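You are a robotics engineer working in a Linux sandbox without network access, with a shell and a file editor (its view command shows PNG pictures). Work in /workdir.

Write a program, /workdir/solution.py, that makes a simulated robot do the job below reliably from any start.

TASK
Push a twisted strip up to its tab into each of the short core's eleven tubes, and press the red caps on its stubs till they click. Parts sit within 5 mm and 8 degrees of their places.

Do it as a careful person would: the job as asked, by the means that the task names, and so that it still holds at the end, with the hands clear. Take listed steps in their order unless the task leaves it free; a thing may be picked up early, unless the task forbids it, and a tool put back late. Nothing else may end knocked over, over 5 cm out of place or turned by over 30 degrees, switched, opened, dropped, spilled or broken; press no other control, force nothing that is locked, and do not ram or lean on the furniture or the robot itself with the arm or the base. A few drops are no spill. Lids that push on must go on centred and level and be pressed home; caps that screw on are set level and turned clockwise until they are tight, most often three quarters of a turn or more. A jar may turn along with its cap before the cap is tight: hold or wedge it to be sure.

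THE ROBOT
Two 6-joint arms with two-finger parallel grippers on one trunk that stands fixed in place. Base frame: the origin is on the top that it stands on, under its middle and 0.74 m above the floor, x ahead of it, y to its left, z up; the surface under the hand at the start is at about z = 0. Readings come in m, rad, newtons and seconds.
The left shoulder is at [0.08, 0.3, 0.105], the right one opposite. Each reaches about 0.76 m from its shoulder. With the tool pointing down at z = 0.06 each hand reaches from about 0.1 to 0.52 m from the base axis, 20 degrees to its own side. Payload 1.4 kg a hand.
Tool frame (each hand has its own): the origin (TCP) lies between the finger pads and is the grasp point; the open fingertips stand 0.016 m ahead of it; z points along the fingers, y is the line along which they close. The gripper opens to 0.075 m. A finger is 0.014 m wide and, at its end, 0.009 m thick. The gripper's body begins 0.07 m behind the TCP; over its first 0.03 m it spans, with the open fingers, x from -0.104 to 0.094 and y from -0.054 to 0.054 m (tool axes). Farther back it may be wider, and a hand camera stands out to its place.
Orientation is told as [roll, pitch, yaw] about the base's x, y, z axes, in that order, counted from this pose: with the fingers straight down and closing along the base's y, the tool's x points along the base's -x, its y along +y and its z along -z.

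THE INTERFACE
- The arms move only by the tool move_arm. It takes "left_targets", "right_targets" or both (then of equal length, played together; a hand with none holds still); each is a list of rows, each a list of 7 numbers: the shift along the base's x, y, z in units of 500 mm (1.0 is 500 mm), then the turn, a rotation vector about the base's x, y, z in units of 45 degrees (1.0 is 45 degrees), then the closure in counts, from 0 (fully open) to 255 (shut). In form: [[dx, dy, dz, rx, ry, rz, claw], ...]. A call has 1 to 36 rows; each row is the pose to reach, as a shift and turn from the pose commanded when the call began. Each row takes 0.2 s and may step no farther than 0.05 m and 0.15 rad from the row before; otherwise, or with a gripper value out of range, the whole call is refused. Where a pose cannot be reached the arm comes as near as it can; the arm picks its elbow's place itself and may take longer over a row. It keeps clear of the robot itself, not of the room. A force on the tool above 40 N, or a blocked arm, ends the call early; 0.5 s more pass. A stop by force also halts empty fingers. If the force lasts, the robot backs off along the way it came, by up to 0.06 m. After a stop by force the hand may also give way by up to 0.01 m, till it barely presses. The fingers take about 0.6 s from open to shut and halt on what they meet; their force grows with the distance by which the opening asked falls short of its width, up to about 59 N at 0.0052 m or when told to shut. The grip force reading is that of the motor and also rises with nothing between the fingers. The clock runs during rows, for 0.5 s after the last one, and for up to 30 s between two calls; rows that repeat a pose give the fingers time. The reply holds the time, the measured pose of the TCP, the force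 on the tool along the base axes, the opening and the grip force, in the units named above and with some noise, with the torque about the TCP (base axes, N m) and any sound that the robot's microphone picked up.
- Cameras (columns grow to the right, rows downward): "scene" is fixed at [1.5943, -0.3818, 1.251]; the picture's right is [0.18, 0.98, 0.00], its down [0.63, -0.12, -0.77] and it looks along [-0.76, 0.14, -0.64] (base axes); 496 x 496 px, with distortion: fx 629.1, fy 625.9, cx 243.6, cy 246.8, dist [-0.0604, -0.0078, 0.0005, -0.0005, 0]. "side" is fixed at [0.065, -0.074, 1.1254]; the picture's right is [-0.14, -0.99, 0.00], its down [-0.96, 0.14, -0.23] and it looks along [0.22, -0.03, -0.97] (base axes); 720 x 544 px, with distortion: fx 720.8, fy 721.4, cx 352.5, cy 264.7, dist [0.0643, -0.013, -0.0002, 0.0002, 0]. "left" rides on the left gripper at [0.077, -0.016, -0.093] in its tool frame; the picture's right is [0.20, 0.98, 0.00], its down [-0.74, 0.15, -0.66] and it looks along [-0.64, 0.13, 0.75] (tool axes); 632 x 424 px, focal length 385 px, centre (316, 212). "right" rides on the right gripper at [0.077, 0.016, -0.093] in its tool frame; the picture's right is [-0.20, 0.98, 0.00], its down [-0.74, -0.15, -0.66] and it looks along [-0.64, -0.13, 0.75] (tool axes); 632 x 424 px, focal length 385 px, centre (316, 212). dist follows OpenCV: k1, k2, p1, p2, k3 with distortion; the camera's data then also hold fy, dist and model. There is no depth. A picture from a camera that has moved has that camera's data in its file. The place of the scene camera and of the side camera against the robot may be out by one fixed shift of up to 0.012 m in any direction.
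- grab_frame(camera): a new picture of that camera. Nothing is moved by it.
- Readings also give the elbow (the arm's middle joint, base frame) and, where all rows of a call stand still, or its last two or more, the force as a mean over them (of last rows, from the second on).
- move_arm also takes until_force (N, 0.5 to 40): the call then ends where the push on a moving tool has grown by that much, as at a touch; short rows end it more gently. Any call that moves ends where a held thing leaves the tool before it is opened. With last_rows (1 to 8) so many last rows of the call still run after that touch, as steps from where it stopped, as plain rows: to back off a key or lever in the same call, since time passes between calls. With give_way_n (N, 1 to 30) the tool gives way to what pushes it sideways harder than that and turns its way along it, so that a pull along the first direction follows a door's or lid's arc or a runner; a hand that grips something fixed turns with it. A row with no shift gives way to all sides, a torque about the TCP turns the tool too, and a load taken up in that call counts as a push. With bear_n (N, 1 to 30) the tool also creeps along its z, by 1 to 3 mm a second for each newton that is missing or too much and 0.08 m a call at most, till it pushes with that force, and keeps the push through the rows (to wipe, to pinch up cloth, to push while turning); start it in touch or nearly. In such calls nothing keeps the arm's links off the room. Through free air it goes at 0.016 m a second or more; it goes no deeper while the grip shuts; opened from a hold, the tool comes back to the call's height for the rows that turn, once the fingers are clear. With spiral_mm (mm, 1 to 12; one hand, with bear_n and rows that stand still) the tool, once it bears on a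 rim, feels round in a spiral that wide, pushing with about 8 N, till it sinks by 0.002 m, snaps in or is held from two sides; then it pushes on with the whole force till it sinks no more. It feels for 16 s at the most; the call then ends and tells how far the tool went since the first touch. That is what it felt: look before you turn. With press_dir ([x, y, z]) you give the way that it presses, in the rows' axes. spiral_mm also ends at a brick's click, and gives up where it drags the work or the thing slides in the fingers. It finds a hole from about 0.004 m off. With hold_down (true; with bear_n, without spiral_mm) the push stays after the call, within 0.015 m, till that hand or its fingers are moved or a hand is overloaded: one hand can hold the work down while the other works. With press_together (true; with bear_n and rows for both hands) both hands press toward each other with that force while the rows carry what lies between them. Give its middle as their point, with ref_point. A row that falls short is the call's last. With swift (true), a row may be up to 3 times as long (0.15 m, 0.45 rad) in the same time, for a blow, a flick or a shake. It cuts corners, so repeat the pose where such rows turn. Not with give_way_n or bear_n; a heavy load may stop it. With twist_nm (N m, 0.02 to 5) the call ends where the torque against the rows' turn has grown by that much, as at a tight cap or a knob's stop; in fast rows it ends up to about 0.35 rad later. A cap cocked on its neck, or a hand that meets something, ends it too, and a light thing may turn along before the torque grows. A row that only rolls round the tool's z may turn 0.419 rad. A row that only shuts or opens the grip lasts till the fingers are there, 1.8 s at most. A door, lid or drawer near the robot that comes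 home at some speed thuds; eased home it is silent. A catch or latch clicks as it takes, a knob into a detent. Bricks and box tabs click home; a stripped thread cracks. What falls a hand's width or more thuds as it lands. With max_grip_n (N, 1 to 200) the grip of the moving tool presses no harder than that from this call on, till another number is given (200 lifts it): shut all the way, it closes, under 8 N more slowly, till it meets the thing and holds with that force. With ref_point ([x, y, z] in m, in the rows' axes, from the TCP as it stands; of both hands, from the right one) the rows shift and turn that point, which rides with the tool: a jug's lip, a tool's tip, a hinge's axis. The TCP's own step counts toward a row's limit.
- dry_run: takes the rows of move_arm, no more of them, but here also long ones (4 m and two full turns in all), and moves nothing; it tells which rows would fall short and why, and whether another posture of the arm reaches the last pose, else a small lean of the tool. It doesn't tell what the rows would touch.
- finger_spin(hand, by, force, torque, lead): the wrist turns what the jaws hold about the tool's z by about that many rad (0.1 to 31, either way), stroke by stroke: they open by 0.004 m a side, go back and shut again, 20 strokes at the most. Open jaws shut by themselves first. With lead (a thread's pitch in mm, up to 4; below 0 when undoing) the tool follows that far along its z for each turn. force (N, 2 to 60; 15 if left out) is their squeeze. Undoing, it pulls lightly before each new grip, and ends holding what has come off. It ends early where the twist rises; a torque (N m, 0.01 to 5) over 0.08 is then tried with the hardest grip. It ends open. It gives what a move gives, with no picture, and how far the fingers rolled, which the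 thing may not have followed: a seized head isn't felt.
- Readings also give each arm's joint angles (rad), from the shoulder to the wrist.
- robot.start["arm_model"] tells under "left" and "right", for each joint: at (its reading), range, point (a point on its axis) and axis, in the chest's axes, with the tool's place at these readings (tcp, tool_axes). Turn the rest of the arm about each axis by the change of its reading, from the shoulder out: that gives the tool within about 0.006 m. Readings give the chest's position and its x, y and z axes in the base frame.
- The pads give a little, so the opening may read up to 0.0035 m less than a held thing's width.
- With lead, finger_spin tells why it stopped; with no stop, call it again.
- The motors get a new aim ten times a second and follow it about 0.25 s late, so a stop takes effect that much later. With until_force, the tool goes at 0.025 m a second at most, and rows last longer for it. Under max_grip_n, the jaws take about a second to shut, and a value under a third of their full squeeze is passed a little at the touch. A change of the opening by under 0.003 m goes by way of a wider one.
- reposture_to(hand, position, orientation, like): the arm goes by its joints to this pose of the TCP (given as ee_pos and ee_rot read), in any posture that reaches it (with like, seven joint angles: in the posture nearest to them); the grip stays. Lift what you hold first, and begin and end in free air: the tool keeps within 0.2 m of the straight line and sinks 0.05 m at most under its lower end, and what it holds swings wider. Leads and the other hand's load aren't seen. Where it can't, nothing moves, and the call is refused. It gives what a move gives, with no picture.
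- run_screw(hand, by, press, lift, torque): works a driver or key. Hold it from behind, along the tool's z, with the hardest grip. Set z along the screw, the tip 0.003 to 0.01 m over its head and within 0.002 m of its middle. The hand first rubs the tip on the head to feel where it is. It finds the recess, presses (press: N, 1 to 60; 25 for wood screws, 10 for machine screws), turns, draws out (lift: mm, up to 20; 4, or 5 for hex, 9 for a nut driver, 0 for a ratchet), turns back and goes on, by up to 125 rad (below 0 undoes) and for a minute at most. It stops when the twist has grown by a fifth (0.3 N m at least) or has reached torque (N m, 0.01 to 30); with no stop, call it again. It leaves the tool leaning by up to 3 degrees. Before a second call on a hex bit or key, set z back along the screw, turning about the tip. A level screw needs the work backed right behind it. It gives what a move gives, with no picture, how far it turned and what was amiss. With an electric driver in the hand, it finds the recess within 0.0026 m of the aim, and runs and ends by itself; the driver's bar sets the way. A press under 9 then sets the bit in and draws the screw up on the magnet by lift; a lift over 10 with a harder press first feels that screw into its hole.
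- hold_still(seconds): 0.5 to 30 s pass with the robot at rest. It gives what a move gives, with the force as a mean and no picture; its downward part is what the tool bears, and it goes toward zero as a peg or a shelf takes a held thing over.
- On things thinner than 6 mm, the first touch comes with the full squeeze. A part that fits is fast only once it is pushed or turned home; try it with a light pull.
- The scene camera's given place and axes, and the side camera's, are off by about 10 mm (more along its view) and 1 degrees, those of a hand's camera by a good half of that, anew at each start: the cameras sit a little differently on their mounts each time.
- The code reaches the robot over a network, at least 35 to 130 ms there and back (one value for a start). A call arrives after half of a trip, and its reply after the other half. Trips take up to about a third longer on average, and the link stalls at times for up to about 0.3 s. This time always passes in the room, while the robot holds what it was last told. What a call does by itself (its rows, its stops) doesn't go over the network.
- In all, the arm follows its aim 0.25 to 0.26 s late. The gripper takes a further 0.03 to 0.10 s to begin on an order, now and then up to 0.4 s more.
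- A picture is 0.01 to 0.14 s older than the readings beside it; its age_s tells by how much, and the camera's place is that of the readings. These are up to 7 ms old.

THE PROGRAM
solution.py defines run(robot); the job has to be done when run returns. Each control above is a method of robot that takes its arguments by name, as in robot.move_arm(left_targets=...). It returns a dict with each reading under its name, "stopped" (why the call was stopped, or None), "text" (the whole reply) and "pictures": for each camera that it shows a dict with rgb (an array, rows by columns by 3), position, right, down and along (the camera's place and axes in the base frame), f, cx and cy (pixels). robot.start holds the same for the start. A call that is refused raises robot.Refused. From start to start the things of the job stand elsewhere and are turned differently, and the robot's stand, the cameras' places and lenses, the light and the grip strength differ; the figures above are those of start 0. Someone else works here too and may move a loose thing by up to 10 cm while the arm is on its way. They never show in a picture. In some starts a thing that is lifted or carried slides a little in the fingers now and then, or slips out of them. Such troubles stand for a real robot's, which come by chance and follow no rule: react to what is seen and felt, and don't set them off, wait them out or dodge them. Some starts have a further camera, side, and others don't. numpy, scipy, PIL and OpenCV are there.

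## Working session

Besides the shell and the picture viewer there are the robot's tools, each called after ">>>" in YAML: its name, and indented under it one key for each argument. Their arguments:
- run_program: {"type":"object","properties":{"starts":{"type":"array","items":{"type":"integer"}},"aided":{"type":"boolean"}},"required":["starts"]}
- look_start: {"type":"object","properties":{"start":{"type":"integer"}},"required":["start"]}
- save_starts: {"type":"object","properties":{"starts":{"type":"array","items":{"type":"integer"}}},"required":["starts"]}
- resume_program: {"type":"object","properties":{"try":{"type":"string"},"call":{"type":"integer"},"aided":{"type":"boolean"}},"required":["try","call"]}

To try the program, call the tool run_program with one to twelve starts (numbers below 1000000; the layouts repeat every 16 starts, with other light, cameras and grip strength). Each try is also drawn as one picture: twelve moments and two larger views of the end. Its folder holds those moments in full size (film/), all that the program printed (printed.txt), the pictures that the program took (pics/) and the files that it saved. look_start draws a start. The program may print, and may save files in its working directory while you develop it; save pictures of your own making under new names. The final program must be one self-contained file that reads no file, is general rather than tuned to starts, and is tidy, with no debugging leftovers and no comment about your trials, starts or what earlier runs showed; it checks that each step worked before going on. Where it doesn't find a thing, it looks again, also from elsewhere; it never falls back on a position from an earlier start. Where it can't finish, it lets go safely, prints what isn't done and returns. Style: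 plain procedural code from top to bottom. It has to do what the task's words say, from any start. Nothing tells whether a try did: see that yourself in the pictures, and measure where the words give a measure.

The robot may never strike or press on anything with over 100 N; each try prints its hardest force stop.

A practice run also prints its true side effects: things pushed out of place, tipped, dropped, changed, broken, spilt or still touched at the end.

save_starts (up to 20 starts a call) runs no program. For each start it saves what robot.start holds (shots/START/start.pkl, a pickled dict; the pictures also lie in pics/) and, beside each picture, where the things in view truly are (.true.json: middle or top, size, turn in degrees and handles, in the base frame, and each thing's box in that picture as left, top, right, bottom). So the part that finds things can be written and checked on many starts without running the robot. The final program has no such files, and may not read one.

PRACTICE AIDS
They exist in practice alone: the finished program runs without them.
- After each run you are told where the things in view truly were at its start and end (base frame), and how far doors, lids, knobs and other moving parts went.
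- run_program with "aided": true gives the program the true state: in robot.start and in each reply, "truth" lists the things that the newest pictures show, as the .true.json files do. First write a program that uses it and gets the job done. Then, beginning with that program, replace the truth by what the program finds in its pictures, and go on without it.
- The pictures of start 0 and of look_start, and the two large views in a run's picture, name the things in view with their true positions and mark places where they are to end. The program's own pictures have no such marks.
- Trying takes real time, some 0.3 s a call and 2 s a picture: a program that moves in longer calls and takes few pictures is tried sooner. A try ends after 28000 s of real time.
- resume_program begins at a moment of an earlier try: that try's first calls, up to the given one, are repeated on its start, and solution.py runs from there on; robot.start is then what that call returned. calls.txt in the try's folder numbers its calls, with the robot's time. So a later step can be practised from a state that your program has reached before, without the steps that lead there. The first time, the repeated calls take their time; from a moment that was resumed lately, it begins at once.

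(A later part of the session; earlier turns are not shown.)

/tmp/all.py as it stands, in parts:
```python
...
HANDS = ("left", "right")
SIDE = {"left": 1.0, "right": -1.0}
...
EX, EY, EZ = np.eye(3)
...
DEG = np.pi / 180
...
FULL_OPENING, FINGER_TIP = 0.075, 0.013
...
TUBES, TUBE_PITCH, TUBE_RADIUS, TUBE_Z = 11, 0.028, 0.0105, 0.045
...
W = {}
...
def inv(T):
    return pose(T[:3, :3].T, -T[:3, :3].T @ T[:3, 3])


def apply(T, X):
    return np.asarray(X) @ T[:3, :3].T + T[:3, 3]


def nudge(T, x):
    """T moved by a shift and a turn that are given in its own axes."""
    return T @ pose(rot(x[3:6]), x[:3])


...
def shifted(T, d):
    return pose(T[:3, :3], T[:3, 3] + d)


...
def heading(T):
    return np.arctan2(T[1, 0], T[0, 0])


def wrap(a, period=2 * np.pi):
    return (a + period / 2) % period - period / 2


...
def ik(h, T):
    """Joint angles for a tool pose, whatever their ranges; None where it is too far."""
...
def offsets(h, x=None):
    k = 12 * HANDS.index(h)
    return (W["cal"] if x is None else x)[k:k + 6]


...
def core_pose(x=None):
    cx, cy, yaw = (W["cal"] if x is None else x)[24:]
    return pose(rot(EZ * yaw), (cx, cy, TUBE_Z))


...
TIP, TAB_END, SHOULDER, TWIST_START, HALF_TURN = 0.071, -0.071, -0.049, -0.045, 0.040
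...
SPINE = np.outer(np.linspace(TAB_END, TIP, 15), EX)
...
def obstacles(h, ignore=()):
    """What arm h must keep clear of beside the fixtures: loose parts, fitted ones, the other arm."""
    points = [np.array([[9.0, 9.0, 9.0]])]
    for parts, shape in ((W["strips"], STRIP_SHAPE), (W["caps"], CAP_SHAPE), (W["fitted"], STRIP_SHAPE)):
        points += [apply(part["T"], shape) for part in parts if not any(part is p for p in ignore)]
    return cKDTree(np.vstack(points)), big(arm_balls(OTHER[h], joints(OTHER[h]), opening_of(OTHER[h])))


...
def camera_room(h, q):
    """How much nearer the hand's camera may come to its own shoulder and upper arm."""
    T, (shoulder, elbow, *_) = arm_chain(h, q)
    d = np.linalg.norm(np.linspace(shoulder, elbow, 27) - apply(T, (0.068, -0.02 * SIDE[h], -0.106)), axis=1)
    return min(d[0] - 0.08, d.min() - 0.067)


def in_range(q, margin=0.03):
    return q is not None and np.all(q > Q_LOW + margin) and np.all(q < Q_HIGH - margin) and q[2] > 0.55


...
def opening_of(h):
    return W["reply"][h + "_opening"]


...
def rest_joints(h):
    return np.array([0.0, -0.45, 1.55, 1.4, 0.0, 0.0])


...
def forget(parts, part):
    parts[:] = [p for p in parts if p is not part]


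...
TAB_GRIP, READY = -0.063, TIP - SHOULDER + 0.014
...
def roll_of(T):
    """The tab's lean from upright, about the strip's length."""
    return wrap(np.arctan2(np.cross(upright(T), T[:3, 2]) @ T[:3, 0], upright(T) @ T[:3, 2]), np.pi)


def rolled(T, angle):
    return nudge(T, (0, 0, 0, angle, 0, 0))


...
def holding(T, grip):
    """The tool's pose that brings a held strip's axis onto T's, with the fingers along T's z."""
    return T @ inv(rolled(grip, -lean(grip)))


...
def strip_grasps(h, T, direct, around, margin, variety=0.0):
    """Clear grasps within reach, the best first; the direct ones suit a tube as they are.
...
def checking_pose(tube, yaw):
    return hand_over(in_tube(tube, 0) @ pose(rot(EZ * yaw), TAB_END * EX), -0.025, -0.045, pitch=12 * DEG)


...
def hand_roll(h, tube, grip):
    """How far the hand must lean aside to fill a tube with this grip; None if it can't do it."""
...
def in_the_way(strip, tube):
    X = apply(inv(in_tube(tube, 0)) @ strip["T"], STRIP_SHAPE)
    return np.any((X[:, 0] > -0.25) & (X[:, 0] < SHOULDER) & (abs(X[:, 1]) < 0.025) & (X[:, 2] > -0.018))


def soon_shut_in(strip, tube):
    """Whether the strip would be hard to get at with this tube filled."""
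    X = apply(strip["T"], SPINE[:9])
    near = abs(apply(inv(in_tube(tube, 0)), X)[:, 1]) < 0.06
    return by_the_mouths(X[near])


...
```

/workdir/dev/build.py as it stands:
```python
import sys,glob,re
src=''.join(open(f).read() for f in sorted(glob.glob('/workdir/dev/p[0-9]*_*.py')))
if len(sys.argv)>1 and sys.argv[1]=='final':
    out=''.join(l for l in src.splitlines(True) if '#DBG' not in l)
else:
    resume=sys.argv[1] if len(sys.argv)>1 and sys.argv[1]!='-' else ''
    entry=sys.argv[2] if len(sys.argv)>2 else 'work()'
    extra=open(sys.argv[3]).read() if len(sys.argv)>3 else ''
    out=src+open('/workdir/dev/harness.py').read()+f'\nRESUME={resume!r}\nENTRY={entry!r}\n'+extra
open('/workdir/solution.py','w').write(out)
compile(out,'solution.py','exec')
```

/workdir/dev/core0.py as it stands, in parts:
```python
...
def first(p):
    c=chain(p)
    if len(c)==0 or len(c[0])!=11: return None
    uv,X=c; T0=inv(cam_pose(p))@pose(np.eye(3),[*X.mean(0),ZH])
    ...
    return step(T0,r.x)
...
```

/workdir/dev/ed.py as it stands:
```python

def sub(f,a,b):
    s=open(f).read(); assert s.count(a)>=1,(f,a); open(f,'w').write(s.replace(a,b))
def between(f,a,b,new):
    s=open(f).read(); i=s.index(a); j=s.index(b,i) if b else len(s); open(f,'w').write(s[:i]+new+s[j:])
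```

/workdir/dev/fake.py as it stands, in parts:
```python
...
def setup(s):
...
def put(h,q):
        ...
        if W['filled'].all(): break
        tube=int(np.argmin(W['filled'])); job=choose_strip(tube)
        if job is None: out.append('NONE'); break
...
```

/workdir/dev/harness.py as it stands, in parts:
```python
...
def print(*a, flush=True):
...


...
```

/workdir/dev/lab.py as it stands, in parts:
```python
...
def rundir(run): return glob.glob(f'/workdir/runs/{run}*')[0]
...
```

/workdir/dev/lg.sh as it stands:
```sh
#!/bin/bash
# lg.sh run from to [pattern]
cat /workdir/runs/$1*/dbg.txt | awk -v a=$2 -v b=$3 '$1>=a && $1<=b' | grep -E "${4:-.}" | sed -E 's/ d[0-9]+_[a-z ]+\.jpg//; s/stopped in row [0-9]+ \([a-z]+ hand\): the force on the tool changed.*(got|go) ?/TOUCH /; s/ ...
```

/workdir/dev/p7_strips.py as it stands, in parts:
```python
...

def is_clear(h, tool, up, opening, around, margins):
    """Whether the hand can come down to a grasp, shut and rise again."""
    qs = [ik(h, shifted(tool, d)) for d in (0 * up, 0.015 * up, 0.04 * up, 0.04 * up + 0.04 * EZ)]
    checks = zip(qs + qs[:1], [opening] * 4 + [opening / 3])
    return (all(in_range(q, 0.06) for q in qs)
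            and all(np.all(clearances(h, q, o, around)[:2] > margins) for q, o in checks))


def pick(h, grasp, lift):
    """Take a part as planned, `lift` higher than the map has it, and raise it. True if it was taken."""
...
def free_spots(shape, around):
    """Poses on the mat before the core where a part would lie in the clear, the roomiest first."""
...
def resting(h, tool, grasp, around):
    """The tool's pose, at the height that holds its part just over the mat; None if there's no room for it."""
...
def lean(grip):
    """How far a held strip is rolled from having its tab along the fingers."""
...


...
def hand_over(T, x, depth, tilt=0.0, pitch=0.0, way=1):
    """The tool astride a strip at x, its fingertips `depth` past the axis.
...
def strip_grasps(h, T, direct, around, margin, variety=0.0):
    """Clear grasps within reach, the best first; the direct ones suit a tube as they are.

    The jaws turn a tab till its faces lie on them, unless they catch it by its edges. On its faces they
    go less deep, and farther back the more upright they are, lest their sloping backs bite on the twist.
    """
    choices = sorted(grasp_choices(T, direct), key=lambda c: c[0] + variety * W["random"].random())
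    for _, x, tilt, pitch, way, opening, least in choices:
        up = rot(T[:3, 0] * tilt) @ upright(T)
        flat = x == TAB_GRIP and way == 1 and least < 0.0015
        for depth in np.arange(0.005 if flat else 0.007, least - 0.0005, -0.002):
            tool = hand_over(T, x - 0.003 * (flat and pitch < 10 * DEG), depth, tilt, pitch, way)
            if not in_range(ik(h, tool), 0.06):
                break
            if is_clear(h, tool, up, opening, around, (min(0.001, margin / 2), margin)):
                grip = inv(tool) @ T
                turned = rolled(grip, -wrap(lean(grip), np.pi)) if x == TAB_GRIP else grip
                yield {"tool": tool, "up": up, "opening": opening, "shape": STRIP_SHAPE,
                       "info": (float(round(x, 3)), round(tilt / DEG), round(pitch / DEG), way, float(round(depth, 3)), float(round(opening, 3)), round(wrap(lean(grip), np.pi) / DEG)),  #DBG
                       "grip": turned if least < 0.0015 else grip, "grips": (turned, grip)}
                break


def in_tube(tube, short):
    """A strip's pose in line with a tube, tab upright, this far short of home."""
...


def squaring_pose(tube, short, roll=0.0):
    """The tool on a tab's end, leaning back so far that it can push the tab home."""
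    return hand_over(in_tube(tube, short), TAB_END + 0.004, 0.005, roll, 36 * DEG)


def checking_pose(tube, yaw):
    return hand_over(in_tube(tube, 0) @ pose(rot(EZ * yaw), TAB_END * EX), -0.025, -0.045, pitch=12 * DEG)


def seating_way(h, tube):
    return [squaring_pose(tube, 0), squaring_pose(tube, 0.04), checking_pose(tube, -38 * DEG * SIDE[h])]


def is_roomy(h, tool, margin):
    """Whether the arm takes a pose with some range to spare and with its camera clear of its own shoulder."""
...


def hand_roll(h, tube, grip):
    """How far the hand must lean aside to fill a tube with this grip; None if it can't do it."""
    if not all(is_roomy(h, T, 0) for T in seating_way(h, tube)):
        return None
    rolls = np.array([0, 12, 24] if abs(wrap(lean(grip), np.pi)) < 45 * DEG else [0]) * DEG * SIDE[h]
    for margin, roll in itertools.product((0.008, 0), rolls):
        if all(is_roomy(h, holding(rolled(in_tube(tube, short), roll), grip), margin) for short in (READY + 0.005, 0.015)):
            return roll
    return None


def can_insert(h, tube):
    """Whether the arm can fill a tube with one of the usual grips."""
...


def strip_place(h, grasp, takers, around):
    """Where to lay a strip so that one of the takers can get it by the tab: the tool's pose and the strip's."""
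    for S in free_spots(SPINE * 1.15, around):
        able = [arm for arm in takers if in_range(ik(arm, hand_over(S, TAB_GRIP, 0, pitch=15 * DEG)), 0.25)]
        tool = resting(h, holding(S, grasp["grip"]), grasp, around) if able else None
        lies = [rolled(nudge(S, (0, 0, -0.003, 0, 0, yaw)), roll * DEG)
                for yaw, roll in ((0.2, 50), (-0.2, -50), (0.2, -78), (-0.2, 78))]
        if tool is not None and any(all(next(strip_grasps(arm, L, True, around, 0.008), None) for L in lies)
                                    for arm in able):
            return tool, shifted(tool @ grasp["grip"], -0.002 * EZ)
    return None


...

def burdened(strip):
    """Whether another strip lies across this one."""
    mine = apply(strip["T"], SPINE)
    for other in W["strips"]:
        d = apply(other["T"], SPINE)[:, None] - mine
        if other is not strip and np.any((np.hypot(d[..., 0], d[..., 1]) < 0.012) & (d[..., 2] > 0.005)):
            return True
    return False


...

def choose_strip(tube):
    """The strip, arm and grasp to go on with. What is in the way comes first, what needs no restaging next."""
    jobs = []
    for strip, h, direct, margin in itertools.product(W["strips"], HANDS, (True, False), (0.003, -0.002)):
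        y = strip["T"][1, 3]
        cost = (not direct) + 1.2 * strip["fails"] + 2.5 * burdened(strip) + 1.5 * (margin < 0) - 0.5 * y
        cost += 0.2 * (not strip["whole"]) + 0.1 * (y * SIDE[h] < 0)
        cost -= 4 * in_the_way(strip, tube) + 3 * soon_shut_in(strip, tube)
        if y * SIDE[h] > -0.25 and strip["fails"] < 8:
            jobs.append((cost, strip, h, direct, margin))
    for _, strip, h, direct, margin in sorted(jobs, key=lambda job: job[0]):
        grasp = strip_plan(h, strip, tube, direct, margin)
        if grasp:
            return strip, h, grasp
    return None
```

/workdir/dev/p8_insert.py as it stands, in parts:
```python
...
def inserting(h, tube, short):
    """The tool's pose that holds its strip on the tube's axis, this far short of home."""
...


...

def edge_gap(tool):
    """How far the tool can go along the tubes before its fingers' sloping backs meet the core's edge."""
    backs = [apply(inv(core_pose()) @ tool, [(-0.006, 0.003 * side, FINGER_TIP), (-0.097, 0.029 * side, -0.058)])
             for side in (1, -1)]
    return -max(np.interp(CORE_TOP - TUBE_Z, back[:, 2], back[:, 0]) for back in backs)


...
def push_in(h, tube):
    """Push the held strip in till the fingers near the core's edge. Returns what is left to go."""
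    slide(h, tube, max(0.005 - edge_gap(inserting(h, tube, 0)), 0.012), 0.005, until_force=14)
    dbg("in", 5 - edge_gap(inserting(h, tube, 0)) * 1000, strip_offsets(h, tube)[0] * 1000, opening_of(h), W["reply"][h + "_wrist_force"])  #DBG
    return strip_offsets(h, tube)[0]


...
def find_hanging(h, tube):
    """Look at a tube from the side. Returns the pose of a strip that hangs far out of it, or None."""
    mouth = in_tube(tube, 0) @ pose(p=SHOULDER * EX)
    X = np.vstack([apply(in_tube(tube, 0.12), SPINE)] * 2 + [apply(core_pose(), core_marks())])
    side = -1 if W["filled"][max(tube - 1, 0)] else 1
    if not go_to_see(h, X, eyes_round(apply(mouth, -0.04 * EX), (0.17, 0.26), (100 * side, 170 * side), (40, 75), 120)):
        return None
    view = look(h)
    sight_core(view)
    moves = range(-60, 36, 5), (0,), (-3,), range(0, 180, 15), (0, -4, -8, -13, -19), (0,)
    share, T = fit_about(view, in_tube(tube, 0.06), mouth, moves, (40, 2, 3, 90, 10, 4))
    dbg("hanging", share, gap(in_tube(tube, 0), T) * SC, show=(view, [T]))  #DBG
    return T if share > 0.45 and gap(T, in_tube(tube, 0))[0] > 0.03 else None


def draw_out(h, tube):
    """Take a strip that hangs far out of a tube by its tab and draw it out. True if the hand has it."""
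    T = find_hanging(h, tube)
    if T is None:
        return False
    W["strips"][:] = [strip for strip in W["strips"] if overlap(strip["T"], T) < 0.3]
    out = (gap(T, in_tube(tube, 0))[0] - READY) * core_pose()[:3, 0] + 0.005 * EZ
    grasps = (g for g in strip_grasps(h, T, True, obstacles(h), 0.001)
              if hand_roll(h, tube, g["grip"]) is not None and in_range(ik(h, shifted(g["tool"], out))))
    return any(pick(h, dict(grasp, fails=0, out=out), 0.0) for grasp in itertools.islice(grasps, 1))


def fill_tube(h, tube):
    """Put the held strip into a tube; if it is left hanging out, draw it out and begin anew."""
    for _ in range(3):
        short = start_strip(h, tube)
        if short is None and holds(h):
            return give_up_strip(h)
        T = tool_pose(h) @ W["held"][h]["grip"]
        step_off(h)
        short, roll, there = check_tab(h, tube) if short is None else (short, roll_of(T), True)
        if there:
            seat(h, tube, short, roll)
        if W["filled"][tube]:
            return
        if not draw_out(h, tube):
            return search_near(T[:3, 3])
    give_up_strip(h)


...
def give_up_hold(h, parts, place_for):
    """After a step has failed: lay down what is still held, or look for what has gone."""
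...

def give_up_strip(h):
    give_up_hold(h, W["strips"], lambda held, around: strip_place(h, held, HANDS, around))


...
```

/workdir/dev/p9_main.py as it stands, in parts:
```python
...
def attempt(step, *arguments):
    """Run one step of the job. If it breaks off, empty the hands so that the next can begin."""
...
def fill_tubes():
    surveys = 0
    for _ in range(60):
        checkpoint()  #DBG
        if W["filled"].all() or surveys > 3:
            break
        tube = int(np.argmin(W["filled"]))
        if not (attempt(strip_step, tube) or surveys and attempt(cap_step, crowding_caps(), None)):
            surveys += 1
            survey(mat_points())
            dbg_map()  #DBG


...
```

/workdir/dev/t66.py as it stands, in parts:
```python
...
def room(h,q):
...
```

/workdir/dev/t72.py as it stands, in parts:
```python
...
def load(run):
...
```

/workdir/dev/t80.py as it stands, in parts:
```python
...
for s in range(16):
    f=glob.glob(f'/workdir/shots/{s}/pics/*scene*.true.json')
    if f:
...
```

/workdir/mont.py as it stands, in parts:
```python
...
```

```bash
cd /workdir/dev; grep -n "squaring_pose" p*.py; cat > /tmp/e1.py <<'EOF'
from ed import *
between('p7_strips.py','def squaring_pose(','def checking_pose','''def squaring_pose(h, tube, short, roll=0.0):
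    """The tool on a tab's end, leaning back so far that it can push the tab home, or as far as there's room."""
    tools = [hand_over(in_tube(tube, short), TAB_END + 0.004, 0.005, roll, pitch * DEG) for pitch in (36, 31, 26, 21)]
    return next((T for T in tools if is_roomy(h, T, 0.004)), tools[0])


''')
sub('p7_strips.py','[squaring_pose(tube, 0), squaring_pose(tube, 0.04),','[squaring_pose(h, tube, 0), squaring_pose(h, tube, 0.03),')
sub('p8_insert.py','squaring_pose(tube,','squaring_pose(h, tube,')
EOF
PYTHONPATH=. python /tmp/e1.py; cat > /tmp/t.py <<'EOF'
import sys; sys.path.insert(0,'/workdir/dev')
from lab import *
W.update(pickle.load(open(rundir('034_start26')+'/state0534.pkl','rb')))
print([ (h,can_insert(h,10)) for h in HANDS], choose_strip(10) is not None)
for x in (0.28,0.29,0.30,0.31,0.36,0.38):
  for y in (-0.17,-0.14,-0.11,0,0.11,0.15,0.17):
    W['cal'][24:]=x,y,0
    print(x,y,' '.join(''.join(h[0] for h in HANDS if can_insert(h,k)) or '-' for k in range(11)))
EOF
python /tmp/t.py; W=150 ./lg.sh 034_start38 150 214 "tab|squared|in |enter"
```

```text
p7_strips.py:197:def squaring_pose(tube, short, roll=0.0):
p7_strips.py:207:    return [squaring_pose(tube, 0), squaring_pose(tube, 0.04), checking_pose(tube, -38 * DEG * SIDE[h])]
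p8_insert.py:171:    tool = squaring_pose(tube, short + back, bias)
p8_insert.py:183:        push_home(h, tool, squaring_pose(tube, back - 0.004, bias))
p8_insert.py:184:    dbg("squared", holds(h), W["reply"][h + "_wrist_force"], gap(squaring_pose(tube, 0, bias), tool_pose(h)) * SC)  #DBG
[('left', False), ('right', True)] True
0.28 -0.17 lr lr lr lr lr r r r - - -
0.28 -0.14 lr lr lr lr lr lr r r r - -
0.28 -0.11 lr lr lr lr lr lr lr r r r -
0.28 0 lr lr lr lr lr lr lr lr lr lr lr
0.28 0.11 - l l l lr lr lr lr lr lr lr
0.28 0.15 - - l l l lr lr lr lr lr lr
0.28 0.17 - - - l l l lr lr lr lr lr
0.29 -0.17 lr lr lr lr lr r r r r - -
0.29 -0.14 lr lr lr lr lr lr r r r r -
0.29 -0.11 lr lr lr lr lr lr lr r r r r
0.29 0 lr lr lr lr lr lr lr lr lr lr lr
0.29 0.11 l l l l lr lr lr lr lr lr lr
0.29 0.15 - - l l l l lr lr lr lr lr
0.29 0.17 - - l l l l lr lr lr lr lr
0.3 -0.17 lr lr lr lr lr r r r r - -
0.3 -0.14 lr lr lr lr lr lr r r r r -
0.3 -0.11 lr lr lr lr lr lr lr r r r r
0.3 0 lr lr lr lr lr lr lr lr lr lr lr
0.3 0.11 l l l l lr lr lr lr lr lr lr
0.3 0.15 - l l l l l lr lr lr lr lr
0.3 0.17 - - l l l l lr lr lr lr lr
0.31 -0.17 lr lr lr lr r r r r r r -
0.31 -0.14 lr lr lr lr lr r r r r r r
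0.31 -0.11 lr lr lr lr lr lr lr r r r r
0.31 0 l lr lr lr lr lr lr lr lr lr r
0.31 0.11 l l l l lr lr lr lr lr lr lr
0.31 0.15 l l l l l l lr lr lr lr lr
0.31 0.17 - l l l l l l lr lr lr lr
0.36 -0.17 lr lr lr r r r r r r r r
0.36 -0.14 lr lr lr lr r r r r r r r
0.36 -0.11 lr lr lr lr lr lr r r r r r
0.36 0 l l lr lr lr lr lr lr lr r r
0.36 0.11 l l l l l lr lr lr lr lr lr
0.36 0.15 l l l l l l l lr lr lr lr
0.36 0.17 l l l l l l l l lr lr lr
0.38 -0.17 lr lr lr r r r r r r r r
0.38 -0.14 lr lr lr lr r r r r r r r
0.38 -0.11 lr lr lr lr lr r r r r r r
0.38 0 l l lr lr lr lr lr lr lr r r
0.38 0.11 l l l l l l lr lr lr lr lr
0.38 0.15 l l l l l l l lr lr lr lr
0.38 0.17 l l l l l l l l lr lr lr
151 tab held True 0.0007 [0.6,1.6,-0.1,-0.2,0.1,0.2] 
152 squared True [-3.3, 0.6, 9.4] [0.6,2.7,-2.4,-0.5,0.5,0.2] 
156 tab True 0.8702 [-1.9,0.7,-1.4,-5.9,-0.0,-0.0] [(0.407, 0.043, 6)]
163 tab held True 0.0007 [0.437,0.379,0.683,0.074,0.057,-0.048] 
164 squared True [-4.4, 0.0, 3.5] [3.3,2.1,-1.4,-0.2,0.9,0.4] 
168 tab True 0.9305 [-0.1,0.7,-1.4,-5.9,-0.0,-0.0] [(0.409, 0.043, 5)]
173 tab held True 0.0008 [0.81,-0.07,0.952,-0.172,0.024,0.187] 
174 squared True [-3.2, 0.6, 2.1] [3.7,1.5,-2.5,0.1,0.8,0.1] 
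178 tab True 0.8648 [0.1,-0.6,-1.4,6.1,-0.0,-0.0] [(0.409, 0.043, 7)]
185 tab held True 0.0009 [-1.2,-0.6,-0.5,0.3,-0.2,0.3] 
186 squared True [-11.5, 4.0, 20.0] [-0.605,0.421,-0.128,-0.155,0.348,0.283] 
190 tab True 0.9523 [-0.7,0.8,-1.4,-9.8,-0.0,-0.0] [(0.408, 0.042, 10)]
197 tab held True 0.0008 [-0.504,-0.74,0.175,0.59,0.127,0.349] 
198 squared True [-9.6, -0.6, 18.8] [1.8,0.4,-1.3,0.0,0.4,0.0] 
202 tab True 0.9081 [-0.4,0.7,-1.5,-4.7,-0.0,-0.0] [(0.408, 0.043, 4)]
209 tab held True 0.0006 [0.239,0.674,0.651,-0.15,-0.045,0.18] 
210 squared True [-3.5, 2.0, 1.5] [3.7,1.2,-1.9,-0.3,0.6,0.1] 
214 tab True 0.8938 [0.1,0.8,-1.4,0.0,-0.0,-0.0] [(0.409, 0.043, 0)]
```

```bash
cd /workdir/dev; cat > /tmp/t.py <<'EOF'
import sys,json; sys.path.insert(0,'/workdir/dev')
from lab import *
for s in range(16):
    f=sorted(glob.glob(f'/workdir/shots/{s}/pics/*scene*.true.json'))
    if not f: continue
    tr=json.load(open(f[0]))['things']
    lf=[t for t in tr if t['name']=='leaflet'][0]['centre']
    rk=[t['centre'] for t in tr if t['name'][0]=='t' and t['tilt']==0][0]
    ys=[rk[1]-np.sign(rk[1]-lf[1])*(0.218+0.033*k) for k in range(6)]
    print(s, rk[0], round(min(ys,key=lambda y:abs(y-lf[1])),3), end=' | ')
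W.update(pickle.load(open(rundir('034_start26')+'/state0534.pkl','rb')))
h='right'
def rep(T):
    q=ik(h,T)
    if q is None: return None
    return bool(in_range(q,0.1)), round(camera_room(h,q)*1000), round(camera_room(h,q-offsets(h))*1000)
W['cal'][24:]=0.29,-0.16,0
for tube in (9,10):
  print('tube',tube)
  for p in (36,26,15,5): print(' seat',p,[rep(hand_over(in_tube(tube, s), TAB_END + 0.004, 0.005, 0, p * DEG)) for s in (0,0.015,0.03)])
  print(rep(checking_pose(tube,38*DEG)))
  for p in (15,-3):
    G=inv(hand_over(np.eye(4), TAB_GRIP, 0.004, pitch=p * DEG))
    for roll in (0,12,24,36):
      print(p,roll,[rep(holding(rolled(in_tube(tube, short), roll*DEG*SIDE[h]), G)) for short in (READY+0.005,0.015)])
EOF
python /tmp/t.py
```

```text
0 0.359 -0.106 | 1 0.359 -0.073 | 2 0.359 -0.056 | 3 0.359 -0.056 | 4 0.359 -0.006 | 5 0.309 0.094 | 6 0.359 -0.156 | 7 0.359 -0.156 | 8 0.309 -0.106 | 9 0.359 0.144 | 10 0.309 -0.106 | 11 0.359 -0.057 | 12 0.359 0.077 | 13 0.359 -0.189 | 14 0.359 -0.006 | 15 0.359 0.044 | tube 9
 seat 36 [(True, 2, 11), (True, -11, -1), (True, -22, -13)]
 seat 26 [(True, 12, 22), (True, 0, 9), (True, -12, -3)]
 seat 15 [(True, 32, 40), (True, 19, 27), (True, 7, 14)]
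 seat 5 [(True, 53, 59), (True, 40, 46), (True, 28, 34)]
(True, 45, 48)
15 0 [(True, -15, -17), (True, 23, 31)]
15 12 [(True, -11, -8), (True, 29, 38)]
15 24 [(True, -3, 3), (True, 37, 46)]
15 36 [(True, 7, 15), (True, 45, 55)]
-3 0 [(True, -12, -9), (True, 61, 67)]
-3 12 [(True, 2, 3), (True, 68, 74)]
-3 24 [(True, 12, 16), (True, 75, 82)]
-3 36 [(True, 23, 29), (True, 83, 90)]
tube 10
 seat 36 [(True, -9, 1), (True, -23, -13), (True, -36, -27)]
 seat 26 [(True, 3, 13), (True, -11, -2), (True, -25, -16)]
 seat 15 [(True, 24, 32), (True, 10, 18), (True, -3, 4)]
 seat 5 [(True, 46, 53), (True, 32, 39), (True, 19, 25)]
(True, 53, 56)
15 0 [(True, -46, -44), (True, 14, 22)]
15 12 [(True, -25, -28), (True, 17, 25)]
15 24 [(True, -24, -21), (True, 21, 30)]
15 36 [(True, -17, -11), (True, 27, 37)]
-3 0 [(True, -34, -30), (True, 55, 60)]
-3 12 [(True, -18, -17), (True, 57, 63)]
-3 24 [(True, -10, -8), (True, 61, 68)]
-3 36 [(True, -3, 2), (True, 67, 74)]
```

```bash
cd /workdir/dev; cat > /tmp/e1.py <<'EOF'
from ed import *
sub('p7_strips.py','''    tools = [hand_over(in_tube(tube, short), TAB_END + 0.004, 0.005, roll, pitch * DEG) for pitch in (36, 31, 26, 21)]
''','''    tools = [hand_over(in_tube(tube, short), TAB_END + 0.004, 0.005, roll, pitch * DEG) for pitch in range(36, 15, -5)]
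''')
sub('p7_strips.py','is_roomy(h, T, 0) for T in seating_way','is_roomy(h, T, -0.006) for T in seating_way')
sub('p7_strips.py','np.array([0, 12, 24] if','np.array([0, 12, 24, 33] if')
sub('p7_strips.py','itertools.product((0.008, 0), rolls)','itertools.product((0.008, 0, -0.006), rolls)')
EOF
PYTHONPATH=. python /tmp/e1.py; W=150 ./lg.sh 034_start38 775 966 "chose|close|plan|laid|grip|off|enter|give|>>|wide| in |lean" | cut -c1-150
```

```text
775 chose 10 right [0.172,-0.014,0.009] 71.34 -73.42 True 
777 close True 213.6 [0.171,-0.012,0.009] 71.08 -75.66
777 plan 0.0006625 (-0.063, 0, 15, 1, 0.005, 0.034, -76) True 
781   >> TOUCH 
789   >> TOUCH 
790 laid [0.187,-0.078,0.007] 33.04 -75.66 0.0216 
792 chose 10 right [0.187,-0.078,0.007] 33.04 -75.66 True 
794 close True 222.5 [0.188,-0.078,0.009] 36.35 -75.05
794 plan 8.18e-06 (-0.063, 0, 15, 1, 0.005, 0.034, -75) True 
798   >> TOUCH 
806 laid [0.161,0.003,0.007] 70.77 -75.05 0.0219 
808 chose 10 left [0.161,0.003,0.007] 70.77 -75.05 True 
811 close True 161.4 [0.158,-0.002,0.01] 73.73 -73.59
811 plan -0.0005834 (-0.063, 0, 15, -1, 0.007, 0.034, -74) True 
826 laid [0.179,0.09,0.007] 94.19 -73.59 0.0217 
828 chose 10 left [0.179,0.09,0.007] 94.19 -73.59 True 
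830 close True 208.6 [0.181,0.093,0.009] 93.51 -74.14
830 plan 0.000367 (-0.063, 0, 5, -1, 0.007, 0.034, -74) True 
845 laid [0.202,0.008,0.007] 99.62 -74.14 0.0011 
847 chose 10 left [0.202,0.008,0.007] 99.62 -74.14 True 
849 close False 177.5 [0.203,0.009,0.011] 99.41 -10.65
851 plan 0.0003536 (-0.063, -8, 25, -1, 0.005, 0.018, 9) True 
864 laid [0.146,0.012,0.01] 82.96 -6.361e-14 0.0009 
866 chose 10 right [0.146,0.012,0.01] 82.96 -6.361e-14 False 
869 plan 0.000764 (-0.063, 8, -3, 1, 0.005, 0.017, -7) False 
882 wide 0.2122 0.3968 
882 grip True 0.2122 1 [3.4,-0.6,2.2,1.9,3.2,-0.4] [-0.065,0.317,0.135]
884 wide 0.0001733 0.0001721 
884 grip True 0.0001733 1 [0.039,-0.001,0.002,-0.0,0.0,0.0] [-0.088,0.256,0.158]
884 give up True [0.19,-0.29,0.053] 
892 laid [0.23,-0.024,0.01] 28.18 -8.015e-13 0.0022 
894 chose 10 right [0.23,-0.024,0.01] 28.18 -8.015e-13 False 
896 close True 203 [0.236,-0.032,0.011] 20.58 -2.206
896 plan -0.0009575 (-0.063, 0, -3, 1, 0.005, 0.015, -2) False 
906 wide 0.3935 0.4841 
906 grip True 0.4841 1 [0.7,-0.2,-0.5,2.8,1.5,-5.8] [-0.113,0.295,0.144]
906 off 139.4 2.338 13.11 
909 grip True 0.5405 1 [-1.5,-0.0,0.0,-0.4,-1.9,-0.2] [-0.116,0.288,0.141]
909 off 135.7 0.7633 4.84 
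912 grip True 0.678 1 [-1.0,-0.1,-0.1,0.0,-1.5,-0.5] [-0.119,0.289,0.143]
912 off 133.2 0.6715 1.198 
917 grip True 0.5116 1 [0.629,0.055,0.62,0.459,0.5,-0.028] [-0.16,0.287,0.144]
917 enter True 92.54 1.281 0.6013 [0.0, -0.3, -0.7] 
918 in 48.9 63.01 0.0026 [-6.6, 1.1, -0.7] 
920 grip True 0.5957 1 [0.085,-0.014,-0.384,0.226,0.111,-0.382] [-0.131,0.29,0.144]
920 off 121.3 1.387 1.685 
926 grip True 0.5068 1 [1.1,-0.1,1.6,0.7,1.3,0.0] [-0.159,0.286,0.142]
926 enter True 92.74 3.275 0.7622 [-0.5, -1.0, 0.0] 
927 in 47.5 56.07 0.0023 [-3.3, 2.1, 3.4] 
928 lean 21.49 [0.7,-5.5,5.1,2.1,-0.0,1.3] 0.0009 [1.7, -2.2, -3.0] 
930   >> TOUCH 
930 in 17.58 54.81 0.0008 [-0.7, -0.2, 1.1] 
931   >> right OOR: row 7 (row 7: the arm would meet the robot's body; short by 0.01 m and 0.0 rad)
931 give up True [0.235,-0.297,0.049] 
935   >> TOUCH 
947 chose 10 right [0.292,-0.301,0.023] -169.3 69.67 True 
949 close True 177.9 [0.303,-0.299,0.028] -169.8 -71.2
949 plan 0 (-0.019, -8, 25, -1, 0.007, 0.027, -63) True 
961   >> TOUCH 
962 laid [0.233,-0.22,0.008] 105.5 -63.2 0.0087 
964 chose 10 right [0.233,-0.22,0.008] 105.5 -63.2 False 
966 close True 227 [0.233,-0.211,0.009] -75.23 -58.66
966 plan -9.448e-05 (-0.063, -16, -3, 1, 0.003, 0.03, -43) False 
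```

```bash
cd /workdir/dev; cat > /tmp/e1.py <<'EOF'
from ed import *
sub('p7_strips.py','''    rolls = np.array([0, 12, 24, 33] if abs(wrap(lean(grip), np.pi)) < 45 * DEG else [0]) * DEG * SIDE[h]
''','''    cramped = abs(wrap(lean(grip), np.pi)) > 45 * DEG and W["filled"][np.clip(tube + int(SIDE[h]), 0, TUBES - 1)]
    rolls = np.array([0] if cramped else [0, 12, 24, 33]) * DEG * SIDE[h]
''')
sub('p7_strips.py','''+ 1.5 * (margin < 0) - 0.5 * y
        cost += 0.2 * (not strip["whole"]) + 0.1 * (y * SIDE[h] < 0)
''','''+ 1.5 * (margin < 0)
        cost += 0.2 * (not strip["whole"]) + 0.1 * (y * SIDE[h] < 0) - 0.5 * y * outer_side()
''')
sub('p7_strips.py','''def choose_strip(tube):''','''def outer_side():
    """The side on which the core ends nearer a shoulder; its tubes are the hardest to fill, so they come first."""
    return 1 if core_pose()[1, 3] > -0.03 else -1


def next_tube():
    return int(np.flatnonzero(~W["filled"])[::outer_side()][0])


def choose_strip(tube):''')
sub('p9_main.py','''        tube = int(np.argmin(W["filled"]))
        if not (attempt(strip_step, tube) or''','''        if not (attempt(strip_step, next_tube()) or''')
between('p8_insert.py','def edge_gap(tool):','    return -max(','''def edge_gap(tool, opening):
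    """How far the tool can go along the tubes before its fingers' sloping backs meet the core's edge."""
    back = np.array([(-0.006, 0.003, FINGER_TIP), (-0.097, 0.029, -0.058)]) + opening / 2 * EY
    backs = [apply(inv(core_pose()) @ tool, back * (1, side, 1)) for side in (1, -1)]
''')
sub('p8_insert.py','edge_gap(inserting(h, tube, 0))','edge_gap(inserting(h, tube, 0), opening_of(h))')
sub('p8_insert.py','''    side = -1 if W["filled"][max(tube - 1, 0)] else 1
''','''    side = -outer_side()
''')
sub('fake.py',"tube=int(np.argmin(W['filled']))","tube=next_tube()")
EOF
PYTHONPATH=. python /tmp/e1.py; python build.py; (timeout 500 python fake.py 6 7 8 10 & timeout 500 python fake.py 13 0 1 11; wait) | cut -c1-200
```

```text
6 [ 0.36  -0.156] R rs- Re R R R rn- R R L L ls- R ln Re 8 lr lr lr lr r r r r r r r []
7 [ 0.36  -0.156] R R R R rs- R R R ln- R L Le rn R 5 lr lr lr lr r r r r r r r []
8 [ 0.31  -0.106] R R R R L L L rs- L ln- R ln re re re re re re re re re re re re re re re re re re 26 lr lr lr lr lr lr lr r r r r [(array([0.304, 0.323, 0.009]), 169, -48), (array([ 0.181, -0.028, 
10 [ 0.31  -0.106] R R R R L L L rs- L ln- ln- ln- ln- ln- ln- ln- R le- Re ls- R 12 lr lr lr lr lr lr lr r r r r []
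13 [ 0.36  -0.189] rs- rn- R R R R R R rs- R ln Re L L le- Re 13 lr lr lr r r r r r r r r []
0 [ 0.36  -0.106] R R R R R Le R rs- L ln L ln L ls- R 8 lr lr lr lr lr lr r r r r r []
1 [ 0.36  -0.073] R R R rn- R R Le L L re- Le re re le- le- re le le re re re le ls- R le le le le le le 38 lr lr lr lr lr lr lr r r r r [(array([ 0.219, -0.04 ,  0.009]), 37, -72)]
11 [ 0.36  -0.057] R R R R L L L L rn- L rs- L ln Le 6 lr lr lr lr lr lr lr r r r r []
```

```bash
cd /workdir/dev; cat > /tmp/t.py <<'EOF'
import sys; sys.path.insert(0,'/workdir/dev')
from fake import *
s=int(sys.argv[1]); setup(s)
for h in HANDS: put(h,rest_joints(h))
for it in range(int(sys.argv[2])):
    if W['filled'].all(): break
    tube=next_tube(); job=choose_strip(tube)
    strip,h,g=job; 
    if it>=int(sys.argv[3]):
        print(it,tube,h,strip['T'][:3,3],round(heading(strip['T'])/DEG),round(roll_of(strip['T'])/DEG),g['info'],'place' in g, 'way',in_the_way(strip,tube),soon_shut_in(strip,tube),
          [(a[0],[(x['info'][2],hand_roll(a,tube,x['grip'])) for x in itertools.islice(strip_grasps(a,strip['T'],True,obstacles(a,[strip]),0.003),3)]) for a in HANDS])
    forget(W['strips'],strip)
    if 'place' in g:
        T=g['place'][1]; r=roll_of(T); T=rolled(T,np.sign(r+1e-9)*max(abs(r),48*DEG)-r); T[2,3]=0.009
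        W['strips'].append(dict(T=T,whole=True,fails=0,support=200))
    else: W['filled'][tube]=True; W['fitted'].append(dict(T=in_tube(tube,0),tube=tube))
EOF
python /tmp/t.py 8 15 11 | cut -c1-230; python /tmp/t.py 10 13 9 | cut -c1-230;  python /tmp/t.py 1 16 10 | cut -c1-230
```

```text
11 1 left [0.279 0.099 0.015] -100 77 (0.05, 8, 15, 1, 0.007, 0.027, 69) True way False False [('l', []), ('r', [])]
12 1 right [ 0.152 -0.03   0.009] -108 69 (-0.063, 0, 5, -1, 0.007, 0.033, 69) True way False False [('l', []), ('r', [])]
13 1 right [ 0.145 -0.028  0.009] -94 69 (-0.063, 0, 5, -1, 0.007, 0.033, 69) True way False False [('l', []), ('r', [])]
14 1 left [0.155 0.021 0.009] -81 69 (-0.063, 0, 5, 1, 0.007, 0.033, 69) True way False False [('l', []), ('r', [])]
9 2 left [0.162 0.148 0.009] 86 -60 (-0.018, 0, 5, -1, 0.007, 0.027, -60) True way False False [('l', []), ('r', [])]
10 2 right [0.161 0.102 0.009] 115 -60 (-0.063, -16, 15, 1, 0.001, 0.031, -44) False way False False [('l', []), ('r', [(15, np.float64(-0.0))])]
11 1 left [0.365 0.214 0.026] 178 -88 (-0.063, 0, 15, -1, 0.007, 0.035, -88) True way False False [('l', []), ('r', [])]
12 1 right [0.128 0.118 0.009] 102 -88 (-0.063, 0, 15, 1, 0.005, 0.035, -88) False way False False [('l', []), ('r', [(15, np.float64(-0.0)), (25, np.float64(-0.0)), (15, np.float64(-0.0))])]
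10 2 left [0.215 0.093 0.009] -23 -90 (-0.063, 0, 15, 1, 0.005, 0.035, -90) False way False False [('l', [(15, np.float64(0.0)), (25, np.float64(0.0)), (35, np.float64(0.0))]), ('r', [])]
11 1 right [ 0.154 -0.446  0.009] -124 -72 (-0.063, 0, 5, 1, 0.007, 0.034, -72) True way False False [('l', []), ('r', [])]
12 1 left [0.185 0.076 0.009] -30 -72 (-0.063, 0, 5, 1, 0.007, 0.034, -72) True way False False [('l', []), ('r', [])]
13 1 left [0.249 0.022 0.009] 44 -72 (-0.063, 0, 5, 1, 0.007, 0.034, -72) True way False False [('l', []), ('r', [])]
14 1 right [ 0.212 -0.064  0.009] 18 -72 (-0.063, 0, 5, 1, 0.007, 0.034, -72) True way False False [('l', []), ('r', [])]
15 1 right [ 0.181 -0.028  0.009] 48 -72 (-0.063, 0, 5, 1, 0.007, 0.034, -72) True way False False [('l', []), ('r', [])]
```

```bash
cd /workdir/dev; cat > /tmp/e1.py <<'EOF'
from ed import *
sub('p7_strips.py','''        flat = x == TAB_GRIP and way == 1 and least < 0.0015
''','''        flat = x == TAB_GRIP and way == 1 and least < 0.0015
        margins = (-0.001 if x == TAB_GRIP and least > 0.0015 else min(0.001, margin / 2), margin)
''')
sub('p7_strips.py','around, (min(0.001, margin / 2), margin)):','around, margins):')
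between('p7_strips.py','def strip_place(','def burdened','''def direct_grasp(h, T, tube, around, margin, variety=0.0):
    """The best grasp with which an arm can take a strip straight to a tube, or None."""
    grasps = strip_grasps(h, T, True, around, margin, variety)
    return next((grasp for grasp in grasps if hand_roll(h, tube, grasp["grip"]) is not None), None)


def strip_place(h, grasp, tube, around):
    """Where to lay a strip so that it can be taken to a tube, however it settles: the tool's pose and the strip's."""
    takers, places = [arm for arm in HANDS if can_insert(arm, tube)], [(1, None)]
    for S in free_spots(SPINE * 1.15, around):
        able = [arm for arm in takers if in_range(ik(arm, hand_over(S, TAB_GRIP, 0, pitch=15 * DEG)), 0.25)]
        tool = resting(h, holding(S, grasp["grip"]), grasp, around) if able else None
        if tool is None:
            continue
        lies = [rolled(nudge(S, (0, 0, -0.003, 0, 0, yaw)), roll * DEG)
                for yaw, roll in ((0.2, 50), (-0.2, -50), (0.2, -75), (-0.2, 75))]
        count = max(sum(direct_grasp(arm, L, tube, around, 0.008) is not None for L in lies) for arm in able)
        places.append((count, (tool, shifted(tool @ grasp["grip"], -0.002 * EZ))))
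        if count == len(lies) or len(places) > 25:
            break
    return max(places, key=lambda place: place[0])[1]


def strip_plan(h, strip, tube, direct, margin):
    """A grasp that brings the strip to the tube, or else one with a place to lay it down; or None."""
    around, variety = obstacles(h, [strip]), max(strip["fails"] - 1.3, 0)
    if direct:
        return direct_grasp(h, strip["T"], tube, around, margin, variety) if can_insert(h, tube) else None
    for grasp in itertools.islice(strip_grasps(h, strip["T"], False, around, margin, variety), 5):
        place = strip_place(h, grasp, tube, around)
        if place:
            return dict(grasp, place=place)
    return None


''')
sub('p8_insert.py','''def give_up_strip(h):
    give_up_hold(h, W["strips"], lambda held, around: strip_place(h, held, HANDS, around))''','''def give_up_strip(h):
    give_up_hold(h, W["strips"], lambda held, around: strip_place(h, held, TUBES // 2, around))''')
between('p8_insert.py','    grasps = (g for g in strip_grasps(h, T, True','def fill_tube','''    grasp = direct_grasp(h, T, tube, obstacles(h), 0.001)
    if grasp is None or not in_range(ik(h, shifted(grasp["tool"], out))):
        return False
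    return pick(h, dict(grasp, fails=0, out=out), 0.0)


''')
EOF
PYTHONPATH=. python /tmp/e1.py; python build.py; (timeout 550 python fake.py 6 7 8 10 2 3 4 5 & timeout 550 python fake.py 13 0 1 11 9 12 14 15; wait) | sed -E 's/ (lr|l|r)( (lr|l|r)){10}//' | cut -c1-200
```

```text
13 [ 0.36  -0.189] rs- rn R R R R R R rs- R ln Re L L le- Re 15 []
0 [ 0.36  -0.106] R R R R R Le R rs- L ln L ln L ls- R 11 []
1 [ 0.36  -0.073] R R rn- R Re R R L Le L re- Le ls- R 8 []
11 [ 0.36  -0.057] R R R R L L L L rn- L rs- L ln Le 9 []
9 [0.36  0.144] Le L L L L L L R R R rn R 2 []
12 [0.36  0.077] ls- L L ln- L ln Le R R R R ln L ln- Re rs- L 11 []
14 [ 0.36  -0.006] L L L L R R R L R ln R ln Re 12 []
15 [0.36  0.044] L L Le L Le L R rn- Re ln- R rs- R rn R 12 []
6 [ 0.36  -0.156] R rs- Re R R R rn- R R L L ls- R le- Re 6 []
7 [ 0.36  -0.156] R R R R rs- R R R ln- R L Le rn R 7 []
8 [ 0.31  -0.106] R R R R L L L rs- L ln- R le- Re ln- R 10 []
10 [ 0.31  -0.106] R R R R L L L rs- L ln- ln- ln- ln- ln- R le- Re ls- R 13 []
2 [ 0.36  -0.056] Re R R Re L re- Le L L L rn- R le- Re 7 []
3 [ 0.36  -0.056] rn R R Re R L R ln- R Le L rs- L le- Re 13 []
4 [ 0.36  -0.006] L L L L rn- L L L R R R rn- R 6 []
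5 [0.31  0.094] L L ln L Le L Re R R ln ln Le ln Le rn- R 21 []
```

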